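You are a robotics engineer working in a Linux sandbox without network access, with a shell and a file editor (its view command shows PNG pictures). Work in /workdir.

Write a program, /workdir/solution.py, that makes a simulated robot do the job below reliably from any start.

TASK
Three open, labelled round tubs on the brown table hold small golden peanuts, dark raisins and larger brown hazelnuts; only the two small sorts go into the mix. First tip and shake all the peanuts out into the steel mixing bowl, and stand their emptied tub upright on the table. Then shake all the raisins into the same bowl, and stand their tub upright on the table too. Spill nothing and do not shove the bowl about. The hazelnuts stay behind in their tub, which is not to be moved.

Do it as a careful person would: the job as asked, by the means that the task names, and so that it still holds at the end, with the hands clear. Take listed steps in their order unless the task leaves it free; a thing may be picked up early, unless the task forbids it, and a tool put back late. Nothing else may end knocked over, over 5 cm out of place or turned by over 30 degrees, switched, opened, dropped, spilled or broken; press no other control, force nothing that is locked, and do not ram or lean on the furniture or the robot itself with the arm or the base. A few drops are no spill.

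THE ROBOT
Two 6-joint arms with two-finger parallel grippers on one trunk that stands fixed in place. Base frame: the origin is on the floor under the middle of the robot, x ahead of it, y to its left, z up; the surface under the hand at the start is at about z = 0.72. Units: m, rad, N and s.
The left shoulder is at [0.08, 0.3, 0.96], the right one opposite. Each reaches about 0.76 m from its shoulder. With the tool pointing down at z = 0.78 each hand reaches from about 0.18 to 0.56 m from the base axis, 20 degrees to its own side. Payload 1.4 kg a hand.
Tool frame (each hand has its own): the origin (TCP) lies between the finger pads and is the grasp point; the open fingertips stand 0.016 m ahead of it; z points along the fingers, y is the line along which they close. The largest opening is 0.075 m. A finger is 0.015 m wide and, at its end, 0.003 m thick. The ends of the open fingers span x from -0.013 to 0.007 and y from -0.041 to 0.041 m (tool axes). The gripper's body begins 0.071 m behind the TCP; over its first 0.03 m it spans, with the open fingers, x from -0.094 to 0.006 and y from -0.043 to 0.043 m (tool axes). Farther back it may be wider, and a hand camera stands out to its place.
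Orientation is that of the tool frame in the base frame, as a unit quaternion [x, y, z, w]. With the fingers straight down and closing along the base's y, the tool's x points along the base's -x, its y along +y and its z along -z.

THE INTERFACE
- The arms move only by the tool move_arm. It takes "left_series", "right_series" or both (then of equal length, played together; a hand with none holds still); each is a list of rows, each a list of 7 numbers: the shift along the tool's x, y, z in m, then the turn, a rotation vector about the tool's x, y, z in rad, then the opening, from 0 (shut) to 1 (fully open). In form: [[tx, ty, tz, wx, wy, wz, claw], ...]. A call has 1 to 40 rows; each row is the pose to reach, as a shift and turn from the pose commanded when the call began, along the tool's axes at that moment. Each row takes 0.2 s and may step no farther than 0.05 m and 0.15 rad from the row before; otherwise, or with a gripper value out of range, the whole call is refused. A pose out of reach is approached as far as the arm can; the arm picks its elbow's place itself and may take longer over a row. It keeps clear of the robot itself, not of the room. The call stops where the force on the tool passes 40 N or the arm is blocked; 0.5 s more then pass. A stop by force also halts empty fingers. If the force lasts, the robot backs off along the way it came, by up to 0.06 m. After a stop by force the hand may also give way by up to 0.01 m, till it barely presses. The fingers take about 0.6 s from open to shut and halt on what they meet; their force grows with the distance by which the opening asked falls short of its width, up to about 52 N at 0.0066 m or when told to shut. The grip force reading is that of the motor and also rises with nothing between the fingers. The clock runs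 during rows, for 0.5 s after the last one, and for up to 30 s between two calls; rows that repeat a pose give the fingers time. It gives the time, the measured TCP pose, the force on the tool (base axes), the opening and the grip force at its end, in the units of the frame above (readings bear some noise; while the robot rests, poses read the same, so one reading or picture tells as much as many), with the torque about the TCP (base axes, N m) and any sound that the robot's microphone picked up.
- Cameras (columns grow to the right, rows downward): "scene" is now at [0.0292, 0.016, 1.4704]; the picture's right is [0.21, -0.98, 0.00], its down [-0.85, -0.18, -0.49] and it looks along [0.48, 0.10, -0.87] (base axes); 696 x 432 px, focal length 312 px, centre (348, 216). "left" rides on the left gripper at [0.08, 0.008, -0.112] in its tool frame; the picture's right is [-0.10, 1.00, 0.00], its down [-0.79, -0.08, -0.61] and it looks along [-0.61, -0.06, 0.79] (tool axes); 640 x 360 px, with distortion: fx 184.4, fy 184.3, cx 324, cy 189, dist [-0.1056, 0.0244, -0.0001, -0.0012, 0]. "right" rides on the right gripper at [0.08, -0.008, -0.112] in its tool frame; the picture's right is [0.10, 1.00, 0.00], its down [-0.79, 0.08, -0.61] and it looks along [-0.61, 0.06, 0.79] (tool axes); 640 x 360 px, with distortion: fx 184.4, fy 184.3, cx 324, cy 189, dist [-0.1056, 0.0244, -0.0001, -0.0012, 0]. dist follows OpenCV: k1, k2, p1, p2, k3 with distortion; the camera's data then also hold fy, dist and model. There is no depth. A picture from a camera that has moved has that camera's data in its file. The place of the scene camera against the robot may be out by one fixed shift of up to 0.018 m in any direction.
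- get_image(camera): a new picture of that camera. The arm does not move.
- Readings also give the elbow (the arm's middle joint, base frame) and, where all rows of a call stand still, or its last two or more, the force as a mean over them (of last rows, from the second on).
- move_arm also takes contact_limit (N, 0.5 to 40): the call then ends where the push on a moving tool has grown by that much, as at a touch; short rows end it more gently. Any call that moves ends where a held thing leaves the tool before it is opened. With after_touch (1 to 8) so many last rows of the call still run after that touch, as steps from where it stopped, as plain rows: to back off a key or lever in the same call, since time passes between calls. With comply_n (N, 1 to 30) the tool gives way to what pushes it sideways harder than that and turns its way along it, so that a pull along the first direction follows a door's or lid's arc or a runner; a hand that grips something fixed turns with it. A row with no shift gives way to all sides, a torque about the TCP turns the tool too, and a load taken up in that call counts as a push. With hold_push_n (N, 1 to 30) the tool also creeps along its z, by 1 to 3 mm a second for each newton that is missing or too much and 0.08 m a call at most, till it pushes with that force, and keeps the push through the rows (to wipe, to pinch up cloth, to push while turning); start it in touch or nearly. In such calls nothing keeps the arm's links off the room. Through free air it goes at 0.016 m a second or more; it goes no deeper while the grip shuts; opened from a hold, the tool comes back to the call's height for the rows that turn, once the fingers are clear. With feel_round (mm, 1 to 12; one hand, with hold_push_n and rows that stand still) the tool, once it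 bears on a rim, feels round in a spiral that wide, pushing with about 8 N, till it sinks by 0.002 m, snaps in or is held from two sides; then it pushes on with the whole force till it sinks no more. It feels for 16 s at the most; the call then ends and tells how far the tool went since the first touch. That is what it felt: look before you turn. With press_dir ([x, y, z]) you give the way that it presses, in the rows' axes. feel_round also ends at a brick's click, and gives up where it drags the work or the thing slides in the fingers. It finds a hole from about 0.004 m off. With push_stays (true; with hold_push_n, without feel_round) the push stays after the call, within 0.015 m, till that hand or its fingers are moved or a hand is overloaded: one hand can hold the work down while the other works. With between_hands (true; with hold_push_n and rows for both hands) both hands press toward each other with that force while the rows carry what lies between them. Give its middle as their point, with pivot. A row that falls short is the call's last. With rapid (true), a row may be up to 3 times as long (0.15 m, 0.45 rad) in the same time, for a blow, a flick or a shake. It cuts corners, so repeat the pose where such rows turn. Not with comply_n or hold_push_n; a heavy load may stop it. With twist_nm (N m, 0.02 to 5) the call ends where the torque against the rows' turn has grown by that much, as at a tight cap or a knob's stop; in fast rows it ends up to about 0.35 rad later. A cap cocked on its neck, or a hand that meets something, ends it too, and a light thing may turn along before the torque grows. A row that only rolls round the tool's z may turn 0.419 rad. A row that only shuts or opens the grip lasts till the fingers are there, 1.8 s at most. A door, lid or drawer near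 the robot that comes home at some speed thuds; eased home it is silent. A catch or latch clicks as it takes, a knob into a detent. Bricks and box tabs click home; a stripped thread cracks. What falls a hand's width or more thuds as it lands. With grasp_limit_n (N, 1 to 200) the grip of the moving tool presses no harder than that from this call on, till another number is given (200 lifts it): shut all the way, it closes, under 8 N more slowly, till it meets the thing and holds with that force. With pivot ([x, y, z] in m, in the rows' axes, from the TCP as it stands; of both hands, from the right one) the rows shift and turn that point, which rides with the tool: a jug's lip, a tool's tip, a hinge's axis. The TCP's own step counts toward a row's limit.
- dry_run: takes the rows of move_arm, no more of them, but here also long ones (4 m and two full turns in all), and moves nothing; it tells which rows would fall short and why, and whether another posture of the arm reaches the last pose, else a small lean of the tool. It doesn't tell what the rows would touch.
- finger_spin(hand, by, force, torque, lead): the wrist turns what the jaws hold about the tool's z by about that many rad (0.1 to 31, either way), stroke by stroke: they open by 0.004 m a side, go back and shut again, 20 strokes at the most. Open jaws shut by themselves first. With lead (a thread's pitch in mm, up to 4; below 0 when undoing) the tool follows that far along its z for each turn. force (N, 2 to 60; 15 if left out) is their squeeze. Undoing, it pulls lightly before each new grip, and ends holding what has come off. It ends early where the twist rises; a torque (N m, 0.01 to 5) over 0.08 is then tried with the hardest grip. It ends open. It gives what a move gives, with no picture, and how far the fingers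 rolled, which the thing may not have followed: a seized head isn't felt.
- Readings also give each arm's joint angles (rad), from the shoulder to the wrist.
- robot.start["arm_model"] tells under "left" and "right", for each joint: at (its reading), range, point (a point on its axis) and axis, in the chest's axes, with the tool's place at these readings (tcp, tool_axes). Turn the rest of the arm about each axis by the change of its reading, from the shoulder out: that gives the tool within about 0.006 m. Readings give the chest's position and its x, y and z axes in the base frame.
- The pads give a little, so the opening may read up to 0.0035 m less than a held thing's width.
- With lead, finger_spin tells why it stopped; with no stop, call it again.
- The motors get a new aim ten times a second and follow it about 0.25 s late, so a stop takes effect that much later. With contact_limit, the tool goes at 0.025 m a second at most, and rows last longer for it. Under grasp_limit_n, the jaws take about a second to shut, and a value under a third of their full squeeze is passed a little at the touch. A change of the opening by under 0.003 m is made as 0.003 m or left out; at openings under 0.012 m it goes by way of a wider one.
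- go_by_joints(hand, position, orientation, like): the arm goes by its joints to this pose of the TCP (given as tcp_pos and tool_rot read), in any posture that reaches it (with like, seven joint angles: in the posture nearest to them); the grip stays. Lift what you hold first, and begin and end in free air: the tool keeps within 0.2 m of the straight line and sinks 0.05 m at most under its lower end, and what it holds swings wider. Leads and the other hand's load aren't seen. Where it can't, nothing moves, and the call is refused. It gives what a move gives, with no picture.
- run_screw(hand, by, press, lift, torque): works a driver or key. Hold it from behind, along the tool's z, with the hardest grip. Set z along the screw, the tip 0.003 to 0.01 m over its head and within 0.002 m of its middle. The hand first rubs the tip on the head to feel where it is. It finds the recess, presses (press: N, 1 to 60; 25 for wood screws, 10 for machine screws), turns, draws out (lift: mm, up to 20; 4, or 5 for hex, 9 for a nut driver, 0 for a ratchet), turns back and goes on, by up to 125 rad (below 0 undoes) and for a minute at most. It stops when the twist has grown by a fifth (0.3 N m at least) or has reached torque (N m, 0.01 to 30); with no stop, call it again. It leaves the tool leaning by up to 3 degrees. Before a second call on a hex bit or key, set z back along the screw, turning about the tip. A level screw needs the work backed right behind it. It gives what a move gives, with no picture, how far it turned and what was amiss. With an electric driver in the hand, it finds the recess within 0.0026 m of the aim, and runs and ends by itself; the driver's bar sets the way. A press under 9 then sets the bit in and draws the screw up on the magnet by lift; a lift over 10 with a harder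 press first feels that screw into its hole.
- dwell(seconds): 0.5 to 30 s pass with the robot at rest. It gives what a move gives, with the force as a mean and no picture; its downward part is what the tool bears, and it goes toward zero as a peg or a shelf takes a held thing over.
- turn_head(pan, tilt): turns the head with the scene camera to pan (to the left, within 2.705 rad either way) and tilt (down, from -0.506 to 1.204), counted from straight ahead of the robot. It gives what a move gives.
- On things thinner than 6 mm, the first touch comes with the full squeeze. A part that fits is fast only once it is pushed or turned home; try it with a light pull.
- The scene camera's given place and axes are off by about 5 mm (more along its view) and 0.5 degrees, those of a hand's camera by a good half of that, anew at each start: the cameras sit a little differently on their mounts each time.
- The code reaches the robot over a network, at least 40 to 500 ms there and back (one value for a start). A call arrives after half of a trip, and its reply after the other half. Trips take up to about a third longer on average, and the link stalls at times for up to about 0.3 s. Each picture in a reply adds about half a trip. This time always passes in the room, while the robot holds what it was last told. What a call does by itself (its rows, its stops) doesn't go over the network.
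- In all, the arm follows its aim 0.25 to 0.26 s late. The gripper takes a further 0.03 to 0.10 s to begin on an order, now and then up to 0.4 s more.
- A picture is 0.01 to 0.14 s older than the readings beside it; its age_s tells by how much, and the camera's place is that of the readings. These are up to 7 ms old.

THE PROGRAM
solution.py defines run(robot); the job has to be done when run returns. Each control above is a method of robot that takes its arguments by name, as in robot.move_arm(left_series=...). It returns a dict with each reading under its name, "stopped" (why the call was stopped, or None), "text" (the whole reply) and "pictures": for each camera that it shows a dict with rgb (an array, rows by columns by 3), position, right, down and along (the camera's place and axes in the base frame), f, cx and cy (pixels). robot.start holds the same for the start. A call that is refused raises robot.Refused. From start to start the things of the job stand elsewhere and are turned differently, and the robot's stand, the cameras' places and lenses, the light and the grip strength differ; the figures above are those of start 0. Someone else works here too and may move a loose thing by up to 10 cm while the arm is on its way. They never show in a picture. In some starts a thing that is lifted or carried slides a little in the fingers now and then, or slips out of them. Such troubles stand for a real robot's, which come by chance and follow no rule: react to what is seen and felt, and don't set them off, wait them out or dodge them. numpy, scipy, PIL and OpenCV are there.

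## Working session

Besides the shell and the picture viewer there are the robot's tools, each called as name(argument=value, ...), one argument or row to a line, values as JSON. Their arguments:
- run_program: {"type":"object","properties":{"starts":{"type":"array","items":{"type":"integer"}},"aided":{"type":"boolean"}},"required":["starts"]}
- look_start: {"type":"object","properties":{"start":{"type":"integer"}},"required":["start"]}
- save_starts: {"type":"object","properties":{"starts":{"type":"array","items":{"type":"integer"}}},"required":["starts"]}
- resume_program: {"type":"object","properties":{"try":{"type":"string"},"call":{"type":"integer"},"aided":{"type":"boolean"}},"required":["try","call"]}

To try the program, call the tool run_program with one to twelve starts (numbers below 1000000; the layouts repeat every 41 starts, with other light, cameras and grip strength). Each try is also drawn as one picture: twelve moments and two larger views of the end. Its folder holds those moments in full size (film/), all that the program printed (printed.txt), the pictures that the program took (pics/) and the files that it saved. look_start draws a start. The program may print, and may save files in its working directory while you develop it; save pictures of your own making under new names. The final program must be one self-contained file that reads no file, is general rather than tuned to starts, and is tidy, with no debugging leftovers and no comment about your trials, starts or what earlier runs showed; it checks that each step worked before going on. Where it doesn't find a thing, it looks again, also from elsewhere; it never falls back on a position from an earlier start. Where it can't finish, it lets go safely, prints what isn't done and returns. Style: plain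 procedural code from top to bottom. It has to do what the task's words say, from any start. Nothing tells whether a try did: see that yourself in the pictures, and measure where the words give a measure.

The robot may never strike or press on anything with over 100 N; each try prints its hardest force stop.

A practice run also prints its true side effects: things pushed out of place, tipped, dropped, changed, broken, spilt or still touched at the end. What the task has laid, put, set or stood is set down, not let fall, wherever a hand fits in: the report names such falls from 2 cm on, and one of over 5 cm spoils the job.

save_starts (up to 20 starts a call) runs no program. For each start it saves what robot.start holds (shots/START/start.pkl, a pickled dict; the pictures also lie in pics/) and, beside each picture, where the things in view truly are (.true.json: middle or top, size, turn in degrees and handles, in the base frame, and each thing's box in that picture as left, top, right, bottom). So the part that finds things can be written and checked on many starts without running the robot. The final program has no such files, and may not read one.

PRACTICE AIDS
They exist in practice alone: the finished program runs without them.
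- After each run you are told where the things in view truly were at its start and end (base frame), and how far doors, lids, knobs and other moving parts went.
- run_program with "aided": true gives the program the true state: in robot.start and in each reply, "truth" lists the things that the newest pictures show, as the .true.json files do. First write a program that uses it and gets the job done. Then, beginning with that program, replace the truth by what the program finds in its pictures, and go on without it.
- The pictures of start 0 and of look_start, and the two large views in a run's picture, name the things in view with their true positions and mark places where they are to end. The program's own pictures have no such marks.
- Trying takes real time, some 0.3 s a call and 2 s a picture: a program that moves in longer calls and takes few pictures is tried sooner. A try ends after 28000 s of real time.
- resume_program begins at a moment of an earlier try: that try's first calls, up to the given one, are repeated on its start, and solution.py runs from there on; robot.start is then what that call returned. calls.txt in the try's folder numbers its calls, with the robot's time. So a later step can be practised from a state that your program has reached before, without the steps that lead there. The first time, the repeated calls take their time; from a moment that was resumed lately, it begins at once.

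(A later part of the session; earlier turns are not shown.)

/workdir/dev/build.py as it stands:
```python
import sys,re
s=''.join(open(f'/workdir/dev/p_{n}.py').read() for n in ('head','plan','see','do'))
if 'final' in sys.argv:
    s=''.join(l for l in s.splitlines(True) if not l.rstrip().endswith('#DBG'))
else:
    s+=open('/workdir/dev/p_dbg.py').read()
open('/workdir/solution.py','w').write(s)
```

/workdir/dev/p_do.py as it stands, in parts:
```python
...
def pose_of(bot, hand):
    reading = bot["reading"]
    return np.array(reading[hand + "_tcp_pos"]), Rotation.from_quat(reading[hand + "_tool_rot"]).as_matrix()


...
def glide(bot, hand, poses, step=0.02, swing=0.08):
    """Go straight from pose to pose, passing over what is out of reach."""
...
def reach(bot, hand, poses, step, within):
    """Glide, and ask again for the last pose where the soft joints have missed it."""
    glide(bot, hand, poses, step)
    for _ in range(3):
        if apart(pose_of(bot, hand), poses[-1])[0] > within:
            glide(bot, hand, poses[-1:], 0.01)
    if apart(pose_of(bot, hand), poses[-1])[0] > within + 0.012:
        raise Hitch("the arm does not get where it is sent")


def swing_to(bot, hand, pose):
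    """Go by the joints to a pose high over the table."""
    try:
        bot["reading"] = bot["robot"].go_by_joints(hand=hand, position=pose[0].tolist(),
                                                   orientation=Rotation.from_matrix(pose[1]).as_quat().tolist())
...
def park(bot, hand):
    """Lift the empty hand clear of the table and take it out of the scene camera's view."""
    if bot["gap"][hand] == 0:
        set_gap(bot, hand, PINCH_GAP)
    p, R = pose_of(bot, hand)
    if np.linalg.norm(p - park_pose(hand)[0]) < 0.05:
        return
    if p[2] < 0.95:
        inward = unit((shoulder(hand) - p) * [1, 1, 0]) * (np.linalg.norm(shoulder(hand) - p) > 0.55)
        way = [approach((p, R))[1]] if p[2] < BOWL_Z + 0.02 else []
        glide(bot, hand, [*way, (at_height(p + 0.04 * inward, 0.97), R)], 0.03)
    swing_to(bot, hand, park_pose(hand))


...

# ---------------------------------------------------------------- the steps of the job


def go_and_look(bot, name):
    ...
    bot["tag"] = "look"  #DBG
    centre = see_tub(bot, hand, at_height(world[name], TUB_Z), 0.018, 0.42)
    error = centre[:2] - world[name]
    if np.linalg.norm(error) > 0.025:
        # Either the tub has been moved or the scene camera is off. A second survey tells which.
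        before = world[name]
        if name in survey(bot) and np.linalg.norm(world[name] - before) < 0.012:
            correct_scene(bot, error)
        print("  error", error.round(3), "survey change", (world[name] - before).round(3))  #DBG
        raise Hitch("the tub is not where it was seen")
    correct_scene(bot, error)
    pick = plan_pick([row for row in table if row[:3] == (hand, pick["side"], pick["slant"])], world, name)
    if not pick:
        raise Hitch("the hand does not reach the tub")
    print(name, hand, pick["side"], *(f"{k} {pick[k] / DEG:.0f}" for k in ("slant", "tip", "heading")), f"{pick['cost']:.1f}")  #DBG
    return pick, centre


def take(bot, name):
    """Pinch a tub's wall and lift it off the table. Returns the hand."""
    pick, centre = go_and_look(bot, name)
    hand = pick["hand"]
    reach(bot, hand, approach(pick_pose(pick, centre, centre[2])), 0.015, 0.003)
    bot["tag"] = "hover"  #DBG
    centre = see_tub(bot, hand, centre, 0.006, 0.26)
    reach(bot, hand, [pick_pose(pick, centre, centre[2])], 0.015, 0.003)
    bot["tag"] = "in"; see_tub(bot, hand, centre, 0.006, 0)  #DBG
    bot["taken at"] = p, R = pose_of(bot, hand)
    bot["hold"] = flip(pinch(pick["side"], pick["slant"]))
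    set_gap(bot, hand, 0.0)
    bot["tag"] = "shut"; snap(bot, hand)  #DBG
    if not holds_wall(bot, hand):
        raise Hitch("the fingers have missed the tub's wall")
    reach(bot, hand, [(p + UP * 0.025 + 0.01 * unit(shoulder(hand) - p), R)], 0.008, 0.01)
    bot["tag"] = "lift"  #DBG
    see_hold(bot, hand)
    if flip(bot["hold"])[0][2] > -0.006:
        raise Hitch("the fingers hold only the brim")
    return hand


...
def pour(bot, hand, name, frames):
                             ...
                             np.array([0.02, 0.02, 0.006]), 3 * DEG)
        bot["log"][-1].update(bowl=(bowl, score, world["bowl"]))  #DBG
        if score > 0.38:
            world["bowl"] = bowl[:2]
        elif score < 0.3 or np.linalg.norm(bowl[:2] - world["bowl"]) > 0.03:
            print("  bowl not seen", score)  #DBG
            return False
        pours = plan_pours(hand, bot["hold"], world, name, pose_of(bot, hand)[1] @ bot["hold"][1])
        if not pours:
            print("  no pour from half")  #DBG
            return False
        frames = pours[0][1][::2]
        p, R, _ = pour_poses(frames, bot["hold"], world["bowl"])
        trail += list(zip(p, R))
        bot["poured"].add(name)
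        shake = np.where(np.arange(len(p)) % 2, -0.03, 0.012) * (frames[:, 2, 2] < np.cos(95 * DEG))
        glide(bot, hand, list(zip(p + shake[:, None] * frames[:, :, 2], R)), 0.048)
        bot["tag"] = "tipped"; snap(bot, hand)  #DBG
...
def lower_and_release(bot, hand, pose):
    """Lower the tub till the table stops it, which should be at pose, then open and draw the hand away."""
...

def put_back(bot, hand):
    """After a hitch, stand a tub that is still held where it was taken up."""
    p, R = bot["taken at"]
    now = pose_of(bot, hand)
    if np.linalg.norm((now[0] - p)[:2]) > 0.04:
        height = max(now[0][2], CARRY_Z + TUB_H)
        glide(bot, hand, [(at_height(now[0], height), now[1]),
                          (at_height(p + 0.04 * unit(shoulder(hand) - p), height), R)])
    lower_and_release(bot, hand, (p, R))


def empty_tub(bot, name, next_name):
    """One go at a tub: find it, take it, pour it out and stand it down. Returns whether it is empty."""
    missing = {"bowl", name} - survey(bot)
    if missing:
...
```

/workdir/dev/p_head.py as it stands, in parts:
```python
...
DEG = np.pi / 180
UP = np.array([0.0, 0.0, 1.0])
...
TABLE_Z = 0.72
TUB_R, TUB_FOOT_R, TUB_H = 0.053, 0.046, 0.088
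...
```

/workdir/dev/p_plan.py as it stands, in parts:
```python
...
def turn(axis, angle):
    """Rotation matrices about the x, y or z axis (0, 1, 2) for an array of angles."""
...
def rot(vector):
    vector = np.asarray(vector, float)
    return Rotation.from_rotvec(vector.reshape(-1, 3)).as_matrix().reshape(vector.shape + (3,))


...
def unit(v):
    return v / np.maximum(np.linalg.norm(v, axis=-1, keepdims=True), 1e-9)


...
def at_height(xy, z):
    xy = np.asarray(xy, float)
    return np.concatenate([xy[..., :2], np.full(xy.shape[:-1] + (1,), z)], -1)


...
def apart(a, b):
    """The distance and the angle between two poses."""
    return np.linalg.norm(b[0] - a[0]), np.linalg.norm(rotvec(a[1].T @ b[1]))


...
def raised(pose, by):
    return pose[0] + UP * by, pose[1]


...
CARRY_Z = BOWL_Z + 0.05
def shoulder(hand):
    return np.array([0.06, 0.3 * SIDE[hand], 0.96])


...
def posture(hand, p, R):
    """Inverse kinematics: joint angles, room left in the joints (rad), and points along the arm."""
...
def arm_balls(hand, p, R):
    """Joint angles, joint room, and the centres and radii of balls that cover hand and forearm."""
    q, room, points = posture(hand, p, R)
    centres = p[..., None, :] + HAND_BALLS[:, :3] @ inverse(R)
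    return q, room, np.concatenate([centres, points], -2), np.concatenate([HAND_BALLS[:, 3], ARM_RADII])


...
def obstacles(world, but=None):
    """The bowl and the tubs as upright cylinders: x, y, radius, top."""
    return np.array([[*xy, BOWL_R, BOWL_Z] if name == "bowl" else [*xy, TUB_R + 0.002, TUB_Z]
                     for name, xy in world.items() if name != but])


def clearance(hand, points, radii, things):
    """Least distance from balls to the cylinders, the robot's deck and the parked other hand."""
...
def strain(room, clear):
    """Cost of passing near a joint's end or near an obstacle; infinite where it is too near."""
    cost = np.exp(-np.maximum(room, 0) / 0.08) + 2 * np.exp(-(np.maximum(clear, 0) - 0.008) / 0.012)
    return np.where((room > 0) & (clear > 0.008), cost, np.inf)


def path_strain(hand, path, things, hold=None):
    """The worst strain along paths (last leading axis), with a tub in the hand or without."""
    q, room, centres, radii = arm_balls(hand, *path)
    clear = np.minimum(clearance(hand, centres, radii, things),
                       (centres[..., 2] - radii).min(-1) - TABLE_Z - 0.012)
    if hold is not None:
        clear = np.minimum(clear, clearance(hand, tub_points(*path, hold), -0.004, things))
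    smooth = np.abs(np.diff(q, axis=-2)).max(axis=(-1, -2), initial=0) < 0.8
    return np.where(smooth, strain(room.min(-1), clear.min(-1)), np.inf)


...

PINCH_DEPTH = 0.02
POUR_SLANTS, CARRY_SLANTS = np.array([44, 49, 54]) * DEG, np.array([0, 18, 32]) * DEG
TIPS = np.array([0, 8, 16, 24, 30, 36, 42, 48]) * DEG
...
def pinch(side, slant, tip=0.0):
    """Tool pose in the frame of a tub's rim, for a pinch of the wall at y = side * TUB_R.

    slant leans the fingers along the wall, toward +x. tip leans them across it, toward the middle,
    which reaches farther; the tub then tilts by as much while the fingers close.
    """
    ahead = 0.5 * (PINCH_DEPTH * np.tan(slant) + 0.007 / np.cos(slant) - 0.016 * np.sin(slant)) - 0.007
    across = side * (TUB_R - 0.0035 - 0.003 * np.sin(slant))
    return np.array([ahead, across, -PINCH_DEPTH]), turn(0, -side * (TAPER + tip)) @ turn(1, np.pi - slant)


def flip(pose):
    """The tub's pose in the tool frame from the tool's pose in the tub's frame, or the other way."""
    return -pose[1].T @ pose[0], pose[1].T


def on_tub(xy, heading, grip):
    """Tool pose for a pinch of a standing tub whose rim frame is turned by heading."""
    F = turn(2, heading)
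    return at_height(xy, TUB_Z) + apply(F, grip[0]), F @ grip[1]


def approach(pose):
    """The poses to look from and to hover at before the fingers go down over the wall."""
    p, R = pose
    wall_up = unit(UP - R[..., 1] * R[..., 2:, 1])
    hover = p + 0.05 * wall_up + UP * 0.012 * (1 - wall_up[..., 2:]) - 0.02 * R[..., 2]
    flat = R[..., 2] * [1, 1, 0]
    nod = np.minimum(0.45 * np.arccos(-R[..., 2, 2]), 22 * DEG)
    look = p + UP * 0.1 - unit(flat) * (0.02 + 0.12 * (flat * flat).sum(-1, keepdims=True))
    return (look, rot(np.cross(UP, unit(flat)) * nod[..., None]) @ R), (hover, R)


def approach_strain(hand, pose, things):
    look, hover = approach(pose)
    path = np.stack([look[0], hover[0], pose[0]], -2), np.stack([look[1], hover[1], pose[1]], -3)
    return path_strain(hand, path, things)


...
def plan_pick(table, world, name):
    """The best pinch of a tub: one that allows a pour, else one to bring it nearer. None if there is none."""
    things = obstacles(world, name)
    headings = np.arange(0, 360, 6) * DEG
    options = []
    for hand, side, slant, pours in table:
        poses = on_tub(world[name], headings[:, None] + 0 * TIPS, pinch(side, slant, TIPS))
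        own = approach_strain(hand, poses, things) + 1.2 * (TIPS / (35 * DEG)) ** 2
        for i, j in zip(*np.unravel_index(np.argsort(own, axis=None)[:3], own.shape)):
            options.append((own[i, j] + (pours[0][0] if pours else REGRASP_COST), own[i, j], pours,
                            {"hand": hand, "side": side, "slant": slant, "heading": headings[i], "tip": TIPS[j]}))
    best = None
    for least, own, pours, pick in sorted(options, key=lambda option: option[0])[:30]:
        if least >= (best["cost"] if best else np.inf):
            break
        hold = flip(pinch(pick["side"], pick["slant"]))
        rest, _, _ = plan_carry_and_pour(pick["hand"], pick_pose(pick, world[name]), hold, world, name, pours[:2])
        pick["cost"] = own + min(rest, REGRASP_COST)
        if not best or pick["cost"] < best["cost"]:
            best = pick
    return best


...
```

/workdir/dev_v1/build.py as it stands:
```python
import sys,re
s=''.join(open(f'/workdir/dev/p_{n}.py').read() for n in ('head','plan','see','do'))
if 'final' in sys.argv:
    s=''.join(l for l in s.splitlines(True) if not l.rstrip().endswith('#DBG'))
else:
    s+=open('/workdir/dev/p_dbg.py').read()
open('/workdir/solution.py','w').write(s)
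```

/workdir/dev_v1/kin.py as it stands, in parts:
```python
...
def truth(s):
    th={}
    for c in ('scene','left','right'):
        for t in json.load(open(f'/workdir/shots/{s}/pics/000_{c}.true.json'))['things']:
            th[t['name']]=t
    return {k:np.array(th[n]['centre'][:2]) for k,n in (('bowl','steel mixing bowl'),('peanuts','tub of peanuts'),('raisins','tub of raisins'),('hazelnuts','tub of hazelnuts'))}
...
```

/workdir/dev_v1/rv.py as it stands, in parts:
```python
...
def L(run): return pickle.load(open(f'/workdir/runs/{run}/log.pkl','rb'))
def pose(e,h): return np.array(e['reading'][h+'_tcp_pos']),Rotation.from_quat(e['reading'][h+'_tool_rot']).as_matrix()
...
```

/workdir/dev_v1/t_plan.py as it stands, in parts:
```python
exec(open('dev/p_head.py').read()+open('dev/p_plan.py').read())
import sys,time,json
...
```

```bash
cd /workdir; cat > dev/t_depth.py <<'E'
exec(open('/workdir/dev/rv.py').read().split("if __name__")[0])
rows=[]
for r in sorted(glob.glob('/workdir/runs/'+sys.argv[1]+'_start*')):
    r=r.split('/')[-1];cur=None
    for e in L(r):
        if 'seen' not in e:continue
        h=e['camera'];p,R=pose(e,h);c,a,s=e['seen'];d=(c-p)@a*1000
        if e['tag']=='in':cur=[np.arcsin(abs(R[2,1]))/DEG-4.5,r[2:],f'in {(c-p)[2]*1000:.0f}'];rows.append(cur)
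        elif cur and e['tag'] in('lift','half','down'):
            cur.append(f"{e['tag']} {d:.0f} sl{np.arctan2(-(R.T@a)[0],-(R.T@a)[2])/DEG:.0f} g{e['reading'][h+'_finger_gap']*1000:.1f}")
for c in sorted(rows):print(f'tip {c[0]:3.0f}',' | '.join(c[1:]))
E
python3 dev/t_depth.py '0[01][890]' | cut -c1-150
```

```text
tip  -0 0_start16 | in 20 | lift 20 sl53 g8.7 | half 23 sl52 g8.7 | down 22 sl52 g8.0
tip  -0 9_start0 | in 23 | lift 27 sl57 g9.1 | half 17 sl49 g7.8 | down 21 sl44 g7.3
tip  -0 8_start2 | in 20 | lift 20 sl48 g7.6 | half 17 sl52 g7.6 | down 18 sl46 g6.9
tip  -0 8_start14 | in 19 | lift 13 sl50 g6.9 | half 15 sl51 g6.6 | down 14 sl48 g6.3
tip  -0 9_start16 | in 19 | lift 21 sl52 g8.7 | half 24 sl44 g7.6 | down 21 sl50 g7.2
tip  -0 0_start26 | in 20 | lift 7 sl52 g7.9 | half 1 sl54 g7.0 | down 15 sl48 g5.3
tip  -0 8_start2 | in 20 | lift 19 sl48 g8.0 | half 20 sl46 g5.9 | down 15 sl40 g5.7
tip   0 0_start26 | in 22 | lift 12 sl49 g10.3 | half 20 sl46 g5.3 | down 6 sl24 g2.9
tip   0 0_start1 | in 22 | lift 22 sl55 g10.1 | half 25 sl54 g9.7 | down 22 sl51 g8.2
tip   0 0_start12 | in 21 | lift 22 sl46 g7.8 | half 23 sl44 g5.7 | down 20 sl45 g5.1
tip   0 0_start4 | in 19 | lift 16 sl48 g7.8 | half 19 sl46 g6.1 | down 11 sl49 g5.7
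tip   0 8_start8 | in 18 | lift 14 sl48 g6.0 | half 15 sl48 g6.0 | down 17 sl47 g5.5
tip   0 9_start1 | in 22 | lift 20 sl55 g9.4 | half 21 sl45 g6.2 | down 20 sl46 g5.9
tip   0 8_start3 | in 19 | lift 19 sl48 g7.0 | half 19 sl46 g5.6 | down 18 sl47 g5.2
tip   8 9_start16 | in 21 | lift 25 sl48 g9.1 | half 27 sl43 g8.7 | down 26 sl43 g8.4
tip   8 0_start1 | in 21 | lift 18 sl54 g8.2 | half 16 sl48 g5.5 | down 15 sl48 g5.5
tip   8 9_start4 | in 22 | lift 23 sl46 g8.4 | half 5 sl52 g0.0 | down -30 sl69 g0.0
tip   8 9_start26 | in 15 | lift 13 sl49 g6.0 | half 11 sl49 g5.5 | down 8 sl53 g5.3
tip   8 0_start26 | in 22 | lift 22 sl51 g6.7 | down 19 sl45 g5.5
tip   9 9_start1 | in 20 | lift 22 sl53 g8.6 | half 21 sl45 g6.6
tip  15 0_start16 | in 15 | lift 25 sl46 g9.1 | half 24 sl45 g8.7 | down 24 sl50 g8.0
tip  16 0_start4 | in 19 | lift 21 sl46 g7.8 | half 10 sl39 g4.0 | down 7 sl39 g3.8
tip  16 0_start12 | in 20 | lift 16 sl48 g5.7 | down 16 sl48 g5.7
tip  16 9_start19 | in 17 | lift 15 sl48 g6.8 | half 15 sl48 g6.4 | down 13 sl39 g4.6
tip  16 9_start22 | in 21 | lift 18 sl55 g7.0 | half 19 sl54 g6.7 | down 19 sl56 g6.5
tip  24 9_start22 | in 23 | lift 19 sl52 g7.9 | half 23 sl49 g7.6 | down 25 sl43 g7.3
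tip  24 9_start5 | in 20 | lift 14 sl54 g7.1 | half 16 sl53 g7.1 | down 16 sl48 g6.4
tip  30 0_start24 | in 39
tip  30 9_start19 | in 25 | lift 16 sl50 g7.2 | half 20 sl46 g7.0 | down 15 sl37 g4.8
tip  30 9_start5 | in 25 | lift 14 sl53 g7.6 | half 16 sl47 g5.6 | down 15 sl47 g5.3
tip  30 0_start12 | in 23 | lift 14 sl45 g5.4 | half 15 sl47 g4.2 | down 13 sl48 g3.0
tip  36 9_start26 | in 23 | lift 9 sl51 g7.4 | half 16 sl48 g5.3 | down 11 sl50 g4.3
tip  36 9_start0 | in 19 | lift 13 sl45 g6.5 | half 11 sl46 g6.5 | down 10 sl40 g4.2
tip  36 0_start26 | in 20 | lift 18 sl47 g6.0 | down 17 sl48 g6.0
tip  41 8_start14 | in 29 | lift 9 sl57 g5.9 | half 12 sl48 g4.3 | down 3 sl47 g4.0
tip  42 9_start12 | in 44 | lift 28 sl46 g7.8 | half 33 sl40 g5.4
tip  42 0_start12 | in 22 | lift -0 sl54 g3.0
tip  42 8_start8 | in 20 | lift 17 sl58 g9.9 | half 20 sl56 g9.4 | down 16 sl57 g8.7
tip  42 9_start26 | in 20 | lift 5 sl53 g5.5 | down -21 sl63 g0.0
tip  42 8_start3 | in 20 | lift 9 sl48 g5.6 | half 7 sl46 g4.8 | down 8 sl41 g4.4
tip  48 9_start24 | in 8
```

```bash
cd /workdir; python3 - <<'E'
s=open('dev/p_plan.py').read()
s=s.replace("PINCH_DEPTH = 0.02\n","PINCH_DEPTH = 0.024\n")
s=s.replace('''    which reaches farther; the tub then tilts by as much while the fingers close.
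''','''    which reaches farther; the tub then tilts by as much while the fingers close, and its rim sinks.
''')
s=s.replace('''    return np.array([ahead, across, -PINCH_DEPTH]), turn(0''','''    depth = PINCH_DEPTH + 0.04 * (1 - np.cos(tip))
    return np.stack(np.broadcast_arrays(ahead, across, -depth), -1), turn(0''')
s=s.replace("hover = p + 0.05 * wall_up + UP * 0.012 * (1 - wall_up[..., 2:])","hover = p + 0.054 * wall_up + UP * 0.04 * (1 - wall_up[..., 2:])")
s=s.replace("look = p + UP * 0.1 - unit(flat)","look = p + UP * 0.108 - unit(flat)")
s=s.replace("cost = np.exp(-np.maximum(room, 0) / 0.08) +","cost = 3 * np.exp(-np.maximum(room, 0) / 0.06) +")
s=s.replace("- TABLE_Z - 0.012)","- TABLE_Z + 0.002)")
s=s.replace("1.2 * (TIPS / (35 * DEG)) ** 2","(TIPS / (35 * DEG)) ** 2")
open('dev/p_plan.py','w').write(s)
s=open('dev/p_do.py').read()
s=s.replace('''    for _ in range(3):
        if apart(pose_of(bot, hand), poses[-1])[0] > within:
            glide(bot, hand, poses[-1:], 0.01)
''','''    for _ in range(3):
        now = pose_of(bot, hand)
        miss = poses[-1][0] - now[0]
        q, _, points = posture(hand, *now)
        if q[2] < 0.85:
            # A small correction along an arm that is nearly stretched would throw the hand up or down.
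            along = unit(points[1] - shoulder(hand))
            miss -= along * (miss @ along)
        if np.linalg.norm(miss) > within:
            glide(bot, hand, [(now[0] + miss, poses[-1][1])], 0.01)
''')
s=s.replace('''    if flip(bot["hold"])[0][2] > -0.006:
        raise''','''    if hold_is_poor(bot, hand):
        raise''')
s=s.replace('''# ---------------------------------------------------------------- the steps of the job
''','''def hold_is_poor(bot, hand):
    """Whether the fingers have only the brim. The more of the curved wall they have, the wider they stand."""
    return 3 * bot["reading"][hand + "_finger_gap"] - flip(bot["hold"])[0][2] < 0.023


# ---------------------------------------------------------------- the steps of the job
''')
s=s.replace('''        if not pours:
            print("  no pour from half")''','''        if not pours or hold_is_poor(bot, hand):
            print("  no pour from half", len(pours))''')
s=s.replace('''def put_back(bot, hand):
    """After a hitch, stand a tub that is still held where it was taken up."""
    p, R = bot["taken at"]
    now = pose_of(bot, hand)
    if np.linalg.norm((now[0] - p)[:2]) > 0.04:
        height = max(now[0][2], CARRY_Z + TUB_H)
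        glide(bot, hand, [(at_height(now[0], height), now[1]),
                          (at_height(p + 0.04 * unit(shoulder(hand) - p), height), R)])
    lower_and_release(bot, hand, (p, R))
''','''def put_back(bot, hand):
    """After a hitch, stand a tub that is still held where it was taken up."""
    name, (p, R) = bot["taken"]
    home = unit((shoulder(hand) - p) * [1, 1, 0])
    # A tub that tilted in the pinch has swung its foot outward; the hand makes up for that where it has room.
    for nearer in np.linspace(0.07 * abs(R[2, 1]), 0, 5):
        if clearance(hand, *arm_balls(hand, p + nearer * home, R)[2:], obstacles(bot["world"], name)) > 0.012:
            break
    now = pose_of(bot, hand)
    if np.linalg.norm((now[0] - p)[:2]) > 0.04:
        height = max(now[0][2], CARRY_Z + TUB_H)
        glide(bot, hand, [(at_height(now[0], height), now[1]), (at_height(p + 0.05 * home, height), R)])
    lower_and_release(bot, hand, (p + nearer * home, R))
''')
s=s.replace('''    bot["taken at"] = p, R = pose_of(bot, hand)
''','''    p, R = pose_of(bot, hand)
    bot["taken"] = name, (p, R)
''')
s=s.replace('''        print("  error", error.round(3), "survey change", (world[name] - before).round(3))  #DBG
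''','''        print("  error", error.round(3), "now", (world[name] - centre[:2]).round(3), "shift", bot["shift"].round(3))  #DBG
''')
open('dev/p_do.py','w').write(s)
E
python3 dev/build.py
(python3 dev/t_plan.py 0 0,1,3,5,8,12,14 > /tmp/a.txt &  python3 dev/t_plan.py 0 16,19,22,24,26,30 > /tmp/b.txt; wait); cat /tmp/a.txt /tmp/b.txt | cut -c1-290
```

```text
 0 | pea 1.4 l-1 sl54 tip0 cl56 rm0.53 tilt126 pl3.6 [-0.05 -0.03] | rai 3.2 l+1 sl54 tip36 cl33 rm0.14 tilt126 pl0.9 [-0.22  0.35] 6s
 1 | pea 1.3 l+1 sl54 tip0 cl122 rm0.57 tilt126 pl2.3 [-0.    0.01] | rai 2.1 l+1 sl54 tip8 cl23 rm0.48 tilt126 pl0.6 [-0.03 -0.12] 6s
 3 | pea 1.4 r+1 sl54 tip0 cl47 rm0.72 tilt126 pl3.2 [-0.03 -0.06] | rai 2.9 l-1 sl54 tip30 cl55 rm0.11 tilt126 pl0.6 [-0.07  0.05] 6s
 5 | pea 2.8 l+1 sl54 tip30 cl42 rm0.12 tilt126 pl2.5 [-0.11 -0.03] | rai 2.1 l-1 sl54 tip16 cl51 rm0.14 tilt126 pl0.7 [-0.2  0.3] 6s
 8 | pea 4.2 r-1 sl54 tip42 cl33 rm0.07 tilt126 pl2.0 [-0.11 -0.06] | rai 1.6 l+1 sl54 tip0 cl52 rm0.23 tilt126 pl0.4 [-0.01  0.02] 7s
12 | pea 5.2 r+1 sl54 tip8 cl91 rm0.28 RELOC pl1.7 [-0.13  0.01] | pea 1.4 l+1 sl54 tip0 cl80 rm0.35 tilt126 pl20.2 [-0.02  0.  ] | rai FAIL 13s
14 | pea 1.4 l+1 sl54 tip8 cl71 rm0.36 tilt126 pl4.9 [-0.13 -0.  ] | rai 4.6 l+1 sl54 tip42 cl46 rm0.06 tilt126 pl0.5 [-0.11  0.01] 7s
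16 | pea 1.9 r-1 sl54 tip8 cl29 rm0.26 tilt126 pl1.6 [ 0.03 -0.02] | rai 1.3 r-1 sl54 tip0 cl93 rm1.04 tilt126 pl0.3 [-0.02 -0.02] 7s
19 | pea 1.9 l-1 sl54 tip16 cl126 rm0.16 tilt126 pl3.3 [-0.06  0.05] | rai 2.9 l+1 sl54 tip24 cl43 rm0.10 tilt126 pl0.8 [-0.14  0.34] 6s
22 | pea 2.9 l+1 sl54 tip24 cl19 rm0.31 tilt126 pl3.4 [-0.08 -0.08] | rai 2.9 l-1 sl54 tip16 cl17 rm0.30 tilt126 pl0.6 [-0.15  0.29] 6s
24 | pea 5.7 l-1 sl49 tip42 cl15 rm0.06 tilt120 pl2.9 [-0.22  0.32] | rai 2.2 l-1 sl54 tip24 cl43 rm0.21 tilt126 pl0.6 [-0.05  0.01] 6s
26 | pea 7.5 l+1 sl49 tip42 cl25 rm0.11 RELOC pl1.9 [-0.19  0.11] | pea 1.3 r-1 sl54 tip0 cl50 rm0.66 tilt126 pl7.1 [-0.06  0.02] | rai 6.9 l+1 sl54 tip8 cl13 rm0.16 RELOC pl2.2 [-0.42  0.1 ] | rai 1.3 r-1 sl54 tip0 cl70 rm0.61 tilt126 pl0.1 [0. 0.] 20s
30 | pea 1.4 r+1 sl54 tip0 cl45 rm0.81 tilt126 pl2.8 [-0.04 -0.06] | rai 2.5 l-1 sl54 tip30 cl48 rm0.16 tilt126 pl0.5 [-0.08  0.06] 7s
```

```bash
cd /workdir; cat > dev/t_lim.py <<'E'
exec(open('/workdir/dev/rv.py').read().split("if __name__")[0])
from kin import truth
H=np.arange(0,360,3)*DEG
for s,name,gone in((12,'raisins','peanuts'),(24,'peanuts',None),(26,'raisins','peanuts'),(22,'raisins','peanuts')):
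    w=truth(s);w.pop(gone,0);print(s,name,{k:v for k,v in w.items()})
    th=obstacles(w,name);names=[k for k in w if k!=name];h='left'
    for slant in (32,44,54):
      for tip in (8,16,24,30,36,42):
        o=[]
        for side in(1,-1):
            P=on_tub(w[name],H,pinch(side,slant*DEG,tip*DEG))
            q,room,c,r=arm_balls(h,*P);cl=np.minimum(clearance(h,c,r,th),(c[...,2]-r).min(-1)-TABLE_Z+.002)
            ok=room>.04
            if not ok.any():continue
            i=np.where(ok,cl,-9).argmax()
            D=np.array([[clearance(h,c[i,b:b+1],r[b:b+1],t[None]) for b in range(len(r))] for t in th]);t,b=np.unravel_index(D.argmin(),D.shape)
            a=approach_strain(h,P,th)
            o.append(f's{side:+d} h{H[i]/DEG:.0f} cl{cl[i]*1000:.0f} rm{room[i]:.2f} {names[t][:3]} ball{b} z{c[i,b,2]:.3f} app {a.min():.1f}')
        if o:print(' ',slant,tip,' | '.join(o))
E
python3 dev/t_lim.py
```

```text
12 raisins {'bowl': array([0.524, 0.192]), 'raisins': array([0.754, 0.086]), 'hazelnuts': array([0.73 , 0.238])}
  32 30 s+1 h54 cl14 rm0.05 bow ball4 z0.802 app inf | s-1 h279 cl9 rm0.05 bow ball12 z0.825 app inf
  32 36 s+1 h54 cl9 rm0.17 bow ball6 z0.824 app inf | s-1 h279 cl4 rm0.17 bow ball12 z0.819 app inf
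  32 42 s+1 h54 cl4 rm0.28 bow ball6 z0.812 app inf | s-1 h276 cl5 rm0.28 bow ball11 z0.834 app inf
  44 24 s+1 h36 cl10 rm0.04 haz ball6 z0.845 app inf | s-1 h291 cl2 rm0.04 bow ball12 z0.804 app inf
  44 30 s+1 h48 cl15 rm0.11 bow ball6 z0.835 app inf | s-1 h288 cl5 rm0.14 bow ball12 z0.801 app inf
  44 36 s+1 h48 cl8 rm0.22 bow ball6 z0.825 app inf | s-1 h285 cl4 rm0.23 haz ball12 z0.797 app inf
  44 42 s+1 h48 cl3 rm0.30 bow ball9 z0.854 app inf | s-1 h285 cl0 rm0.31 bow ball11 z0.819 app inf
  54 24 s+1 h42 cl22 rm0.07 bow ball4 z0.801 app 2.0 | s-1 h294 cl9 rm0.12 bow ball12 z0.782 app inf
  54 30 s+1 h42 cl16 rm0.16 haz ball6 z0.834 app 1.7 | s-1 h294 cl8 rm0.19 bow ball12 z0.780 app inf
  54 36 s+1 h42 cl10 rm0.24 bow ball9 z0.857 app inf | s-1 h294 cl6 rm0.26 bow ball11 z0.811 app inf
  54 42 s+1 h48 cl-1 rm0.28 bow ball9 z0.847 app inf | s-1 h291 cl4 rm0.31 haz ball12 z0.775 app inf
24 peanuts {'bowl': array([0.491, 0.102]), 'peanuts': array([0.777, 0.041]), 'raisins': array([0.766, 0.193]), 'hazelnuts': array([0.78 , 0.377])}
  44 42 s+1 h48 cl20 rm0.04 bow ball10 z0.877 app 3.1 | s-1 h285 cl18 rm0.05 rai ball12 z0.792 app 2.4
  54 42 s+1 h39 cl9 rm0.06 bow ball10 z0.865 app 2.9 | s-1 h291 cl9 rm0.06 bow ball10 z0.865 app 3.0
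26 raisins {'bowl': array([ 0.547, -0.189]), 'raisins': array([0.74 , 0.157]), 'hazelnuts': array([0.583, 0.238])}
  32 24 s+1 h30 cl7 rm0.05 haz ball4 z0.811 app inf | s-1 h276 cl8 rm0.12 haz ball5 z0.811 app inf
  32 30 s+1 h30 cl6 rm0.13 haz ball4 z0.802 app inf | s-1 h276 cl5 rm0.26 haz ball12 z0.825 app inf
  32 36 s+1 h33 cl-0 rm0.25 haz ball4 z0.792 app inf | s-1 h273 cl1 rm0.38 haz ball5 z0.792 app inf
  32 42 s+1 h33 cl-1 rm0.32 haz ball4 z0.783 app inf | s-1 h273 cl0 rm0.49 haz ball5 z0.783 app inf
  44 16 s+1 h27 cl9 rm0.12 haz ball4 z0.817 app inf | s-1 h285 cl-2 rm0.06 haz ball12 z0.808 app inf
  44 24 s+1 h27 cl6 rm0.22 haz ball4 z0.806 app inf | s-1 h279 cl7 rm0.18 haz ball5 z0.806 app inf
  44 30 s+1 h27 cl5 rm0.29 haz ball4 z0.798 app inf | s-1 h279 cl6 rm0.30 haz ball5 z0.798 app inf
  44 36 s+1 h27 cl4 rm0.35 haz ball4 z0.789 app inf | s-1 h279 cl4 rm0.41 haz ball11 z0.826 app inf
  44 42 s+1 h24 cl-3 rm0.36 haz ball11 z0.819 app inf | s-1 h279 cl-3 rm0.51 haz ball11 z0.819 app inf
  54 8 s+1 h24 cl13 rm0.16 haz ball4 z0.820 app 1.9 | s-1 h339 cl-1 rm0.05 haz ball12 z0.786 app inf
  54 16 s+1 h24 cl10 rm0.25 haz ball4 z0.811 app 1.8 | s-1 h282 cl11 rm0.07 haz ball5 z0.811 app inf
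  54 24 s+1 h24 cl5 rm0.32 haz ball11 z0.820 app inf | s-1 h279 cl5 rm0.18 haz ball5 z0.801 app inf
  54 30 s+1 h27 cl3 rm0.39 haz ball4 z0.793 app inf | s-1 h279 cl3 rm0.29 haz ball11 z0.816 app inf
  54 36 s+1 h27 cl-1 rm0.44 haz ball8 z0.830 app inf | s-1 h339 cl0 rm0.07 haz ball12 z0.778 app inf
  54 42 s+1 h27 cl-9 rm0.47 haz ball8 z0.822 app inf | s-1 h339 cl0 rm0.06 haz ball12 z0.775 app inf
22 raisins {'bowl': array([0.488, 0.2  ]), 'raisins': array([0.727, 0.173]), 'hazelnuts': array([0.78 , 0.393])}
  32 16 s+1 h54 cl21 rm0.07 bow ball4 z0.821 app inf | s-1 h294 cl21 rm0.08 bow ball12 z0.835 app inf
  32 24 s+1 h54 cl15 rm0.26 bow ball12 z0.830 app 2.1 | s-1 h291 cl15 rm0.25 bow ball5 z0.811 app 2.1
  32 30 s+1 h57 cl12 rm0.38 bow ball4 z0.802 app 1.5 | s-1 h291 cl13 rm0.37 bow ball5 z0.802 app 1.4
  32 36 s+1 h57 cl10 rm0.51 bow ball4 z0.792 app 1.8 | s-1 h291 cl9 rm0.48 bow ball12 z0.819 app 1.9
  32 42 s+1 h60 cl3 rm0.61 bow ball11 z0.834 app inf | s-1 h288 cl2 rm0.58 bow ball11 z0.834 app inf
  44 8 s+1 h45 cl13 rm0.06 bow ball12 z0.810 app inf | s-1 h297 cl24 rm0.08 bow ball5 z0.825 app inf
  44 16 s+1 h51 cl20 rm0.18 bow ball4 z0.817 app inf | s-1 h297 cl20 rm0.23 bow ball5 z0.817 app 2.3
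  44 24 s+1 h51 cl17 rm0.35 bow ball4 z0.806 app 1.1 | s-1 h297 cl17 rm0.37 bow ball11 z0.838 app 1.0
  44 30 s+1 h54 cl12 rm0.44 bow ball4 z0.798 app 1.5 | s-1 h294 cl13 rm0.47 bow ball5 z0.798 app 1.3
  44 36 s+1 h57 cl8 rm0.53 bow ball4 z0.789 app inf | s-1 h291 cl9 rm0.56 bow ball5 z0.789 app inf
  44 42 s+1 h54 cl1 rm0.63 bow ball9 z0.854 app inf | s-1 h291 cl0 rm0.64 bow ball9 z0.854 app inf
  54 8 s+1 h48 cl25 rm0.12 bow ball4 z0.820 app 3.1 | s-1 h300 cl24 rm0.21 bow ball12 z0.786 app 1.4
  54 16 s+1 h48 cl22 rm0.27 bow ball4 z0.811 app 1.3 | s-1 h300 cl21 rm0.34 bow ball11 z0.825 app 0.8
  54 24 s+1 h48 cl17 rm0.40 bow ball11 z0.820 app inf | s-1 h297 cl17 rm0.44 bow ball5 z0.801 app 1.2
  54 30 s+1 h51 cl15 rm0.47 bow ball4 z0.793 app inf | s-1 h297 cl15 rm0.52 bow ball9 z0.866 app 1.7
  54 36 s+1 h48 cl5 rm0.57 bow ball9 z0.857 app inf | s-1 h300 cl5 rm0.59 bow ball9 z0.857 app inf
  54 42 s+1 h42 cl-4 rm0.64 bow ball9 z0.847 app inf | s-1 h306 cl-4 rm0.61 bow ball9 z0.847 app inf
```

```bash
cd /workdir; python3 - <<'E'
s=open('dev/p_plan.py').read()
a=s.index("    wall_up = unit(");b=s.index("    flat = R[..., 2]")
s=s[:a]+s[b:]
s=s.replace('''rot(np.cross(UP, unit(flat)) * nod[..., None]) @ R), (hover, R)''','''rot(np.cross(UP, unit(flat)) * nod[..., None]) @ R), raised(pose, 0.06)''')
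s=s.replace('''    cost = 3 * np.exp(-np.maximum(room, 0) / 0.06) + 2 * np.exp(-(np.maximum(clear, 0) - 0.008) / 0.012)
    return np.where((room > 0) & (clear > 0.008), cost, np.inf)''','''    cost = 3 * np.exp(-np.maximum(room, 0) / 0.06) + 4 * np.exp(-np.maximum(clear, 0) / 0.012)
    return np.where((room > 0) & (clear > 0), cost + 500 * np.maximum(0.009 - clear, 0), np.inf)''')
s=s.replace("headings = np.arange(0, 360, 6) * DEG","headings = np.arange(0, 360, 4) * DEG")
s=s.replace("- TABLE_Z + 0.002)","- TABLE_Z - 0.002)")
open('dev/p_plan.py','w').write(s)
E
python3 dev/build.py
(python3 dev/t_plan.py 0 0,1,3,5,8,12,14 > /tmp/a.txt &  python3 dev/t_plan.py 0 16,19,22,24,26,30 > /tmp/b.txt; wait); cat /tmp/a.txt /tmp/b.txt | cut -c1-290
```

```text
 0 | pea 1.5 l-1 sl54 tip0 cl56 rm0.53 tilt126 pl3.8 [-0.05 -0.03] | rai 3.3 l+1 sl54 tip36 cl32 rm0.14 tilt126 pl1.0 [-0.22  0.35] 8s
 1 | pea 1.4 l+1 sl54 tip0 cl122 rm0.57 tilt126 pl2.4 [-0.    0.01] | rai 2.2 l+1 sl54 tip8 cl21 rm0.46 tilt126 pl0.6 [-0.03 -0.12] 8s
 3 | pea 1.4 r+1 sl54 tip0 cl45 rm0.73 tilt126 pl3.3 [-0.03 -0.06] | rai 3.0 l+1 sl54 tip30 cl60 rm0.12 tilt126 pl0.5 [-0.09  0.03] 10s
 5 | pea 2.9 l+1 sl54 tip30 cl42 rm0.12 tilt126 pl2.7 [-0.09 -0.01] | rai 2.2 l-1 sl54 tip24 cl42 rm0.23 tilt126 pl0.7 [-0.2  0.3] 8s
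 8 | pea 4.5 r-1 sl54 tip42 cl42 rm0.08 tilt126 pl2.1 [-0.11 -0.06] | rai 1.6 l+1 sl54 tip0 cl47 rm0.24 tilt126 pl0.4 [-0.01  0.02] 9s
12 | pea 5.2 r-1 sl54 tip8 cl146 rm0.28 RELOC pl1.8 [-0.13  0.01] | pea 1.5 l+1 sl54 tip0 cl79 rm0.35 tilt126 pl4.3 [-0.02  0.  ] | rai 4.0 l+1 sl54 tip30 cl15 rm0.15 tilt126 pl0.8 [-0.19  0.33] 20s
14 | pea 1.5 l+1 sl54 tip8 cl68 rm0.36 tilt126 pl5.2 [-0.13 -0.04] | rai 4.8 l+1 sl54 tip42 cl48 rm0.06 tilt126 pl0.5 [-0.13  0.01] 9s
16 | pea 2.0 r-1 sl54 tip8 cl31 rm0.23 tilt126 pl1.7 [ 0.03 -0.02] | rai 1.3 r-1 sl54 tip0 cl91 rm1.06 tilt126 pl0.3 [-0.02 -0.02] 9s
19 | pea 2.0 l-1 sl54 tip16 cl120 rm0.16 tilt126 pl3.2 [-0.06  0.05] | rai 2.8 l+1 sl54 tip30 cl32 rm0.17 tilt126 pl0.9 [-0.14  0.34] 9s
22 | pea 2.7 l+1 sl54 tip24 cl23 rm0.27 tilt126 pl3.1 [-0.08 -0.08] | rai 2.5 l-1 sl54 tip16 cl21 rm0.34 tilt126 pl0.7 [-0.15  0.31] 8s
24 | pea 5.7 l-1 sl49 tip42 cl15 rm0.06 tilt120 pl3.0 [-0.26  0.34] | rai 2.2 l-1 sl54 tip24 cl55 rm0.21 tilt126 pl0.6 [-0.05  0.01] 9s
26 | pea 7.6 l+1 sl54 tip36 cl27 rm0.07 RELOC pl2.0 [-0.21  0.11] | pea 1.4 r-1 sl54 tip0 cl50 rm0.74 tilt126 pl7.2 [-0.02  0.02] | rai 7.0 l+1 sl54 tip8 cl13 rm0.16 RELOC pl2.2 [-0.38  0.06] | rai 1.4 r-1 sl54 tip0 cl45 rm0.64 tilt126 pl0.2 [-0.02  0.  ] 27s
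30 | pea 1.5 r+1 sl54 tip0 cl41 rm0.83 tilt126 pl3.0 [-0.04 -0.04] | rai 2.7 l-1 sl54 tip30 cl32 rm0.16 tilt126 pl0.5 [-0.08  0.06] 8s
```

run_program(
  starts=[24,12,8,14,26,0],
  aided=true,
)

```text
start 24: the program ran to its end; ended at 198 s after 116 calls; force stops 0; side effects: none; picture: runs/011_start24/film.png
truly, at the start (base frame, m): tub of peanuts middle [0.777, 0.041, 0.764], turned -4.0 degrees; steel mixing bowl middle [0.491, 0.102, 0.77], turned 143.0 degrees; brown table top [0.778, 0.38, 0.72], turned -90.0 degrees; tub of raisins middle [0.766, 0.193, 0.764], turned -122.0 degrees; tub of hazelnuts middle [0.78, 0.377, 0.764], turned -90.0 degrees; flour scoop middle [0.77, -0.143, 0.736], turned -90.0 degrees
truly, at the end (base frame, m): tub of peanuts middle [0.798, 0.027, 0.764], turned -16.0 degrees; steel mixing bowl middle [0.485, 0.104, 0.77], turned 143.0 degrees; brown table top [0.778, 0.38, 0.72], turned -90.0 degrees; tub of raisins middle [0.766, 0.193, 0.764], turned -122.0 degrees
truly, parts that move: right box latch turns from 0 (shut) to 80 (open) degrees: 0 at the start, 0 to 0 on the way, 0 at the end; kitchen scale tare button slides from 0 (shut) to 2 (open) mm: -0 at the start, -0 to -0 on the way, -0 at the end
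peanuts left 1 slant 44 tip 42 heading 48 5.6
  STOPPED 27.6 stopped in row 1 (left hand): the arm was blocked; the commanded pose 
Starting over: stopped in row 1 (left hand): the arm was blocked; the commanded pose is now the measured one
peanuts left -1 slant 54 tip 42 heading 292 5.5
  STOPPED 52.1 stopped in row 1 (left hand): the arm was blocked (hand on something o
Starting over: stopped in row 1 (left hand): the arm was blocked (hand on something outside); the commanded pose is now the measured one
peanuts left 1 slant 49 tip 48 heading 44 6.1
  STOPPED 77.3 stopped in row 1 (left hand): the arm was blocked; the commanded pose 
Starting over: stopped in row 1 (left hand): the arm was blocked; the commanded pose is now the measured one
Starting over: the hand does not reach the tub
peanuts left -1 slant 54 tip 48 heading 292 6.6
Starting over: the tub is not where it was seen
Starting over: the hand does not reach the tub
Starting over: the hand does not reach the tub
Starting over: the hand does not reach the tub
peanuts left -1 slant 54 tip 48 heading 288 11.7
Starting over: the tub is not where it was seen
Starting over: the hand does not reach the tub
Not done: emptying the tub of peanuts, emptying the tub of raisins

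start 12: the program ran to its end; ended at 389 s after 179 calls; force stops 1, the hardest at 40 N; side effects: none; picture: runs/011_start12/film.png
truly, at the start (base frame, m): tub of peanuts middle [0.711, -0.114, 0.764], turned 74.0 degrees; steel mixing bowl middle [0.524, 0.192, 0.77], turned 140.0 degrees; brown table top [0.728, 0.33, 0.72], turned -90.0 degrees; tub of raisins middle [0.754, 0.086, 0.764], turned 44.0 degrees; flour scoop middle [0.72, -0.282, 0.736], turned -90.0 degrees; tub of hazelnuts middle [0.73, 0.238, 0.764], turned -90.0 degrees; clear tub middle [0.7, 0.539, 0.747], turned -90.0 degrees
truly, at the end (base frame, m): tub of peanuts middle [0.543, -0.051, 0.764], turned 61.0 degrees; steel mixing bowl middle [0.524, 0.192, 0.77], turned 140.0 degrees; brown table top [0.728, 0.33, 0.72], turned -90.0 degrees; tub of raisins middle [0.578, 0.421, 0.764], turned 43.0 degrees
truly, parts that move: kitchen scale tare button slides from 0 (shut) to 2 (open) mm: -0 at the start, -0 to -0 on the way, -0 at the end; right box latch turns from 0 (shut) to 80 (open) degrees: 0 at the start, 0 to 0 on the way, 0 at the end; storage box handle turns from 0 (shut) to 180 (open) degrees: -0 at the start, -0 to -0 on the way, -0 at the end; left box latch turns from 0 (shut) to 80 (open) degrees: 0 at the start, 0 to 0 on the way, 0 at the end
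peanuts right -1 slant 54 tip 8 heading 348 5.3
  place [ 0.59 -0.05] 1.7
peanuts left 1 slant 54 tip 0 heading 348 1.4
  place [ 0.54 -0.07] 5.0
raisins left 1 slant 54 tip 30 heading 44 3.9
  place [0.57 0.43] 0.8
  STOPPED 254.2 stopped in row 4 (left hand): the force on the tool passed its limit a
Starting over: stopped in row 4 (left hand): the force on the tool passed its limit at 40 N (the readings are from after the stop); the commanded pose is now the measured one
raisins left 1 slant 54 tip 48 heading 56 7.9
  place [0.59 0.43] 1.9

start 8: the program ran to its end; ended at 202 s after 109 calls; force stops 0; side effects: none; picture: runs/011_start8/film.png
truly, at the start (base frame, m): tub of peanuts middle [0.773, -0.035, 0.764], turned -100.0 degrees; steel mixing bowl middle [0.439, 0.077, 0.77], turned 102.0 degrees; brown table top [0.728, 0.38, 0.72], turned -90.0 degrees; tub of raisins middle [0.687, 0.103, 0.764], turned 178.0 degrees; tub of hazelnuts middle [0.776, 0.32, 0.764], turned -90.0 degrees; flour scoop middle [0.766, -0.2, 0.736], turned -90.0 degrees; clear tub middle [0.7, 0.589, 0.747], turned -90.0 degrees
truly, at the end (base frame, m): tub of peanuts middle [0.6, -0.124, 0.764], turned -47.0 degrees; steel mixing bowl middle [0.439, 0.077, 0.77], turned 102.0 degrees; brown table top [0.728, 0.38, 0.72], turned -90.0 degrees; tub of raisins middle [0.573, 0.313, 0.764], turned -118.0 degrees
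truly, parts that move: kitchen scale tare button slides from 0 (shut) to 2 (open) mm: -0 at the start, -0 to -0 on the way, -0 at the end; right box latch turns from 0 (shut) to 80 (open) degrees: 0 at the start, 0 to 0 on the way, 0 at the end; storage box handle turns from 0 (shut) to 180 (open) degrees: -0 at the start, -0 to -0 on the way, -0 at the end
peanuts right -1 slant 54 tip 42 heading 328 4.8
  place [ 0.62 -0.1 ] 2.0
raisins left -1 slant 54 tip 0 heading 308 1.6
  place [0.57 0.32] 0.5

start 14: the program ran to its end; ended at 215 s after 110 calls; force stops 0; side effects: none; picture: runs/011_start14/film.png
truly, at the start (base frame, m): tub of peanuts middle [0.609, -0.076, 0.764], turned -13.0 degrees; steel mixing bowl middle [0.477, 0.241, 0.77], turned -4.0 degrees; brown table top [0.778, 0.33, 0.72], turned -90.0 degrees; tub of raisins middle [0.768, 0.014, 0.764], turned 40.0 degrees; tub of hazelnuts middle [0.78, 0.327, 0.764], turned -90.0 degrees; flour scoop middle [0.77, -0.193, 0.736], turned -90.0 degrees; clear tub middle [0.75, 0.539, 0.747], turned -90.0 degrees
truly, at the end (base frame, m): tub of peanuts middle [0.518, -0.087, 0.764], turned -19.0 degrees; steel mixing bowl middle [0.477, 0.241, 0.77], turned -4.0 degrees; brown table top [0.778, 0.33, 0.72], turned -90.0 degrees; tub of raisins middle [0.661, 0.053, 0.764], turned 20.0 degrees
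truly, parts that move: right box latch turns from 0 (shut) to 80 (open) degrees: 0 at the start, 0 to 0 on the way, 0 at the end
peanuts left 1 slant 54 tip 0 heading 344 1.5
  place [ 0.51 -0.08] 5.4
raisins left 1 slant 54 tip 42 heading 32 5.1
  place [0.66 0.05] 0.5

start 26: the program ran to its end; ended at 265 s after 152 calls; force stops 0; side effects: none; picture: runs/011_start26/film.png
truly, at the start (base frame, m): tub of peanuts middle [0.709, -0.07, 0.764], turned -39.0 degrees; steel mixing bowl middle [0.547, -0.189, 0.77], turned 41.0 degrees; brown table top [0.564, 0.253, 0.72], turned -45.0 degrees; tub of raisins middle [0.74, 0.157, 0.764], turned -62.0 degrees; clear tub middle [0.397, 0.381, 0.747], turned -45.0 degrees; storage box lid middle [0.503, 0.488, 0.843], turned -45.0 degrees; right box latch middle [0.592, 0.399, 0.835], turned to 0.0 degrees (shut 0.0, open 80.0); tub of hazelnuts middle [0.583, 0.238, 0.764], turned -45.0 degrees; storage box middle [0.503, 0.488, 0.78], turned -45.0 degrees; storage box handle middle [0.523, 0.507, 0.849], turned to -0.0 degrees (shut 0.0, open 180.0); left box latch middle [0.415, 0.576, 0.835], turned to 0.0 degrees (shut 0.0, open 80.0); spoon middle [0.3, 0.542, 0.769], turned 139.0 degrees; bowl middle [0.276, 0.564, 0.756], turned -45.0 degrees; hazelnuts tub lid middle [0.721, 0.354, 0.724], turned -45.0 degrees; small zip bag middle [0.383, 0.64, 0.722]; small zip bag middle [0.376, 0.648, 0.725]
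truly, at the end (base frame, m): tub of peanuts middle [0.426, 0.139, 0.764], turned 23.0 degrees; steel mixing bowl middle [0.544, -0.192, 0.77], turned 46.0 degrees; brown table top [0.564, 0.253, 0.72], turned -45.0 degrees; tub of raisins middle [0.591, 0.012, 0.764], turned -68.0 degrees; left box latch middle [0.415, 0.576, 0.835], turned to 0.0 degrees (shut 0.0, open 80.0); storage box lid middle [0.503, 0.488, 0.843], turned -45.0 degrees; storage box handle middle [0.523, 0.507, 0.849], turned to -0.0 degrees (shut 0.0, open 180.0); spoon middle [0.3, 0.542, 0.769], turned 139.0 degrees; bowl middle [0.276, 0.564, 0.756], turned -45.0 degrees; clear tub middle [0.397, 0.381, 0.747], turned -45.0 degrees; small zip bag middle [0.204, 0.464, 0.722]; storage box middle [0.503, 0.488, 0.78], turned -45.0 degrees; right box latch middle [0.592, 0.399, 0.835], turned to 0.0 degrees (shut 0.0, open 80.0); small zip bag middle [0.376, 0.648, 0.725]; nut pouch middle [0.181, 0.721, 0.736]
truly, parts that move: right box latch turns from 0 (shut) to 80 (open) degrees: 0 at the start, 0 to 0 on the way, 0 at the end; storage box handle turns from 0 (shut) to 180 (open) degrees: -0 at the start, -0 to -0 on the way, -0 at the end; left box latch turns from 0 (shut) to 80 (open) degrees: 0 at the start, 0 to 0 on the way, 0 at the end; kitchen scale tare button slides from 0 (shut) to 2 (open) mm: -0 at the start, -0 to -0 on the way, -0 at the end
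  error [-0.028 -0.005] now [0.    0.002] shift [-0.028 -0.005]
Starting over: the tub is not where it was seen
peanuts right 1 slant 54 tip 0 heading 16 6.9
  place [0.42 0.13] 7.3
raisins left 1 slant 54 tip 16 heading 24 6.7
  place [0.62 0.04] 2.1
raisins right 1 slant 54 tip 0 heading 44 1.5
  place [0.59 0.01] 1.2

start 0: the program ran to its end; ended at 184 s after 98 calls; force stops 0; side effects: none; picture: runs/011_start0/film.png
truly, at the start (base frame, m): tub of peanuts middle [0.568, -0.066, 0.764], turned -114.0 degrees; steel mixing bowl middle [0.479, 0.178, 0.77], turned 1.0 degrees; brown table top [0.728, 0.33, 0.72], turned -90.0 degrees; tub of raisins middle [0.76, 0.052, 0.764], turned -73.0 degrees; tub of hazelnuts middle [0.681, 0.27, 0.764], turned -90.0 degrees; flour scoop middle [0.671, -0.25, 0.736], turned -90.0 degrees; clear tub middle [0.7, 0.539, 0.747], turned -90.0 degrees; clear tub middle [0.801, -0.28, 0.747], turned 0.0 degrees
truly, at the end (base frame, m): tub of peanuts middle [0.549, -0.046, 0.764], turned -109.0 degrees; steel mixing bowl middle [0.479, 0.178, 0.77], turned 1.0 degrees; brown table top [0.728, 0.33, 0.72], turned -90.0 degrees; tub of raisins middle [0.56, 0.437, 0.764], turned 10.0 degrees
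truly, parts that move: kitchen scale tare button slides from 0 (shut) to 2 (open) mm: -0 at the start, -0 to -0 on the way, -0 at the end; right box latch turns from 0 (shut) to 80 (open) degrees: 0 at the start, 0 to 0 on the way, 0 at the end; storage box handle turns from 0 (shut) to 180 (open) degrees: -0 at the start, -0 to -0 on the way, -0 at the end; left box latch turns from 0 (shut) to 80 (open) degrees: 0 at the start, 0 to 0 on the way, 0 at the end
peanuts left -1 slant 54 tip 0 heading 308 1.5
  place [ 0.56 -0.05] 4.6
raisins left -1 slant 54 tip 36 heading 292 3.6
  place [0.56 0.44] 0.9
```

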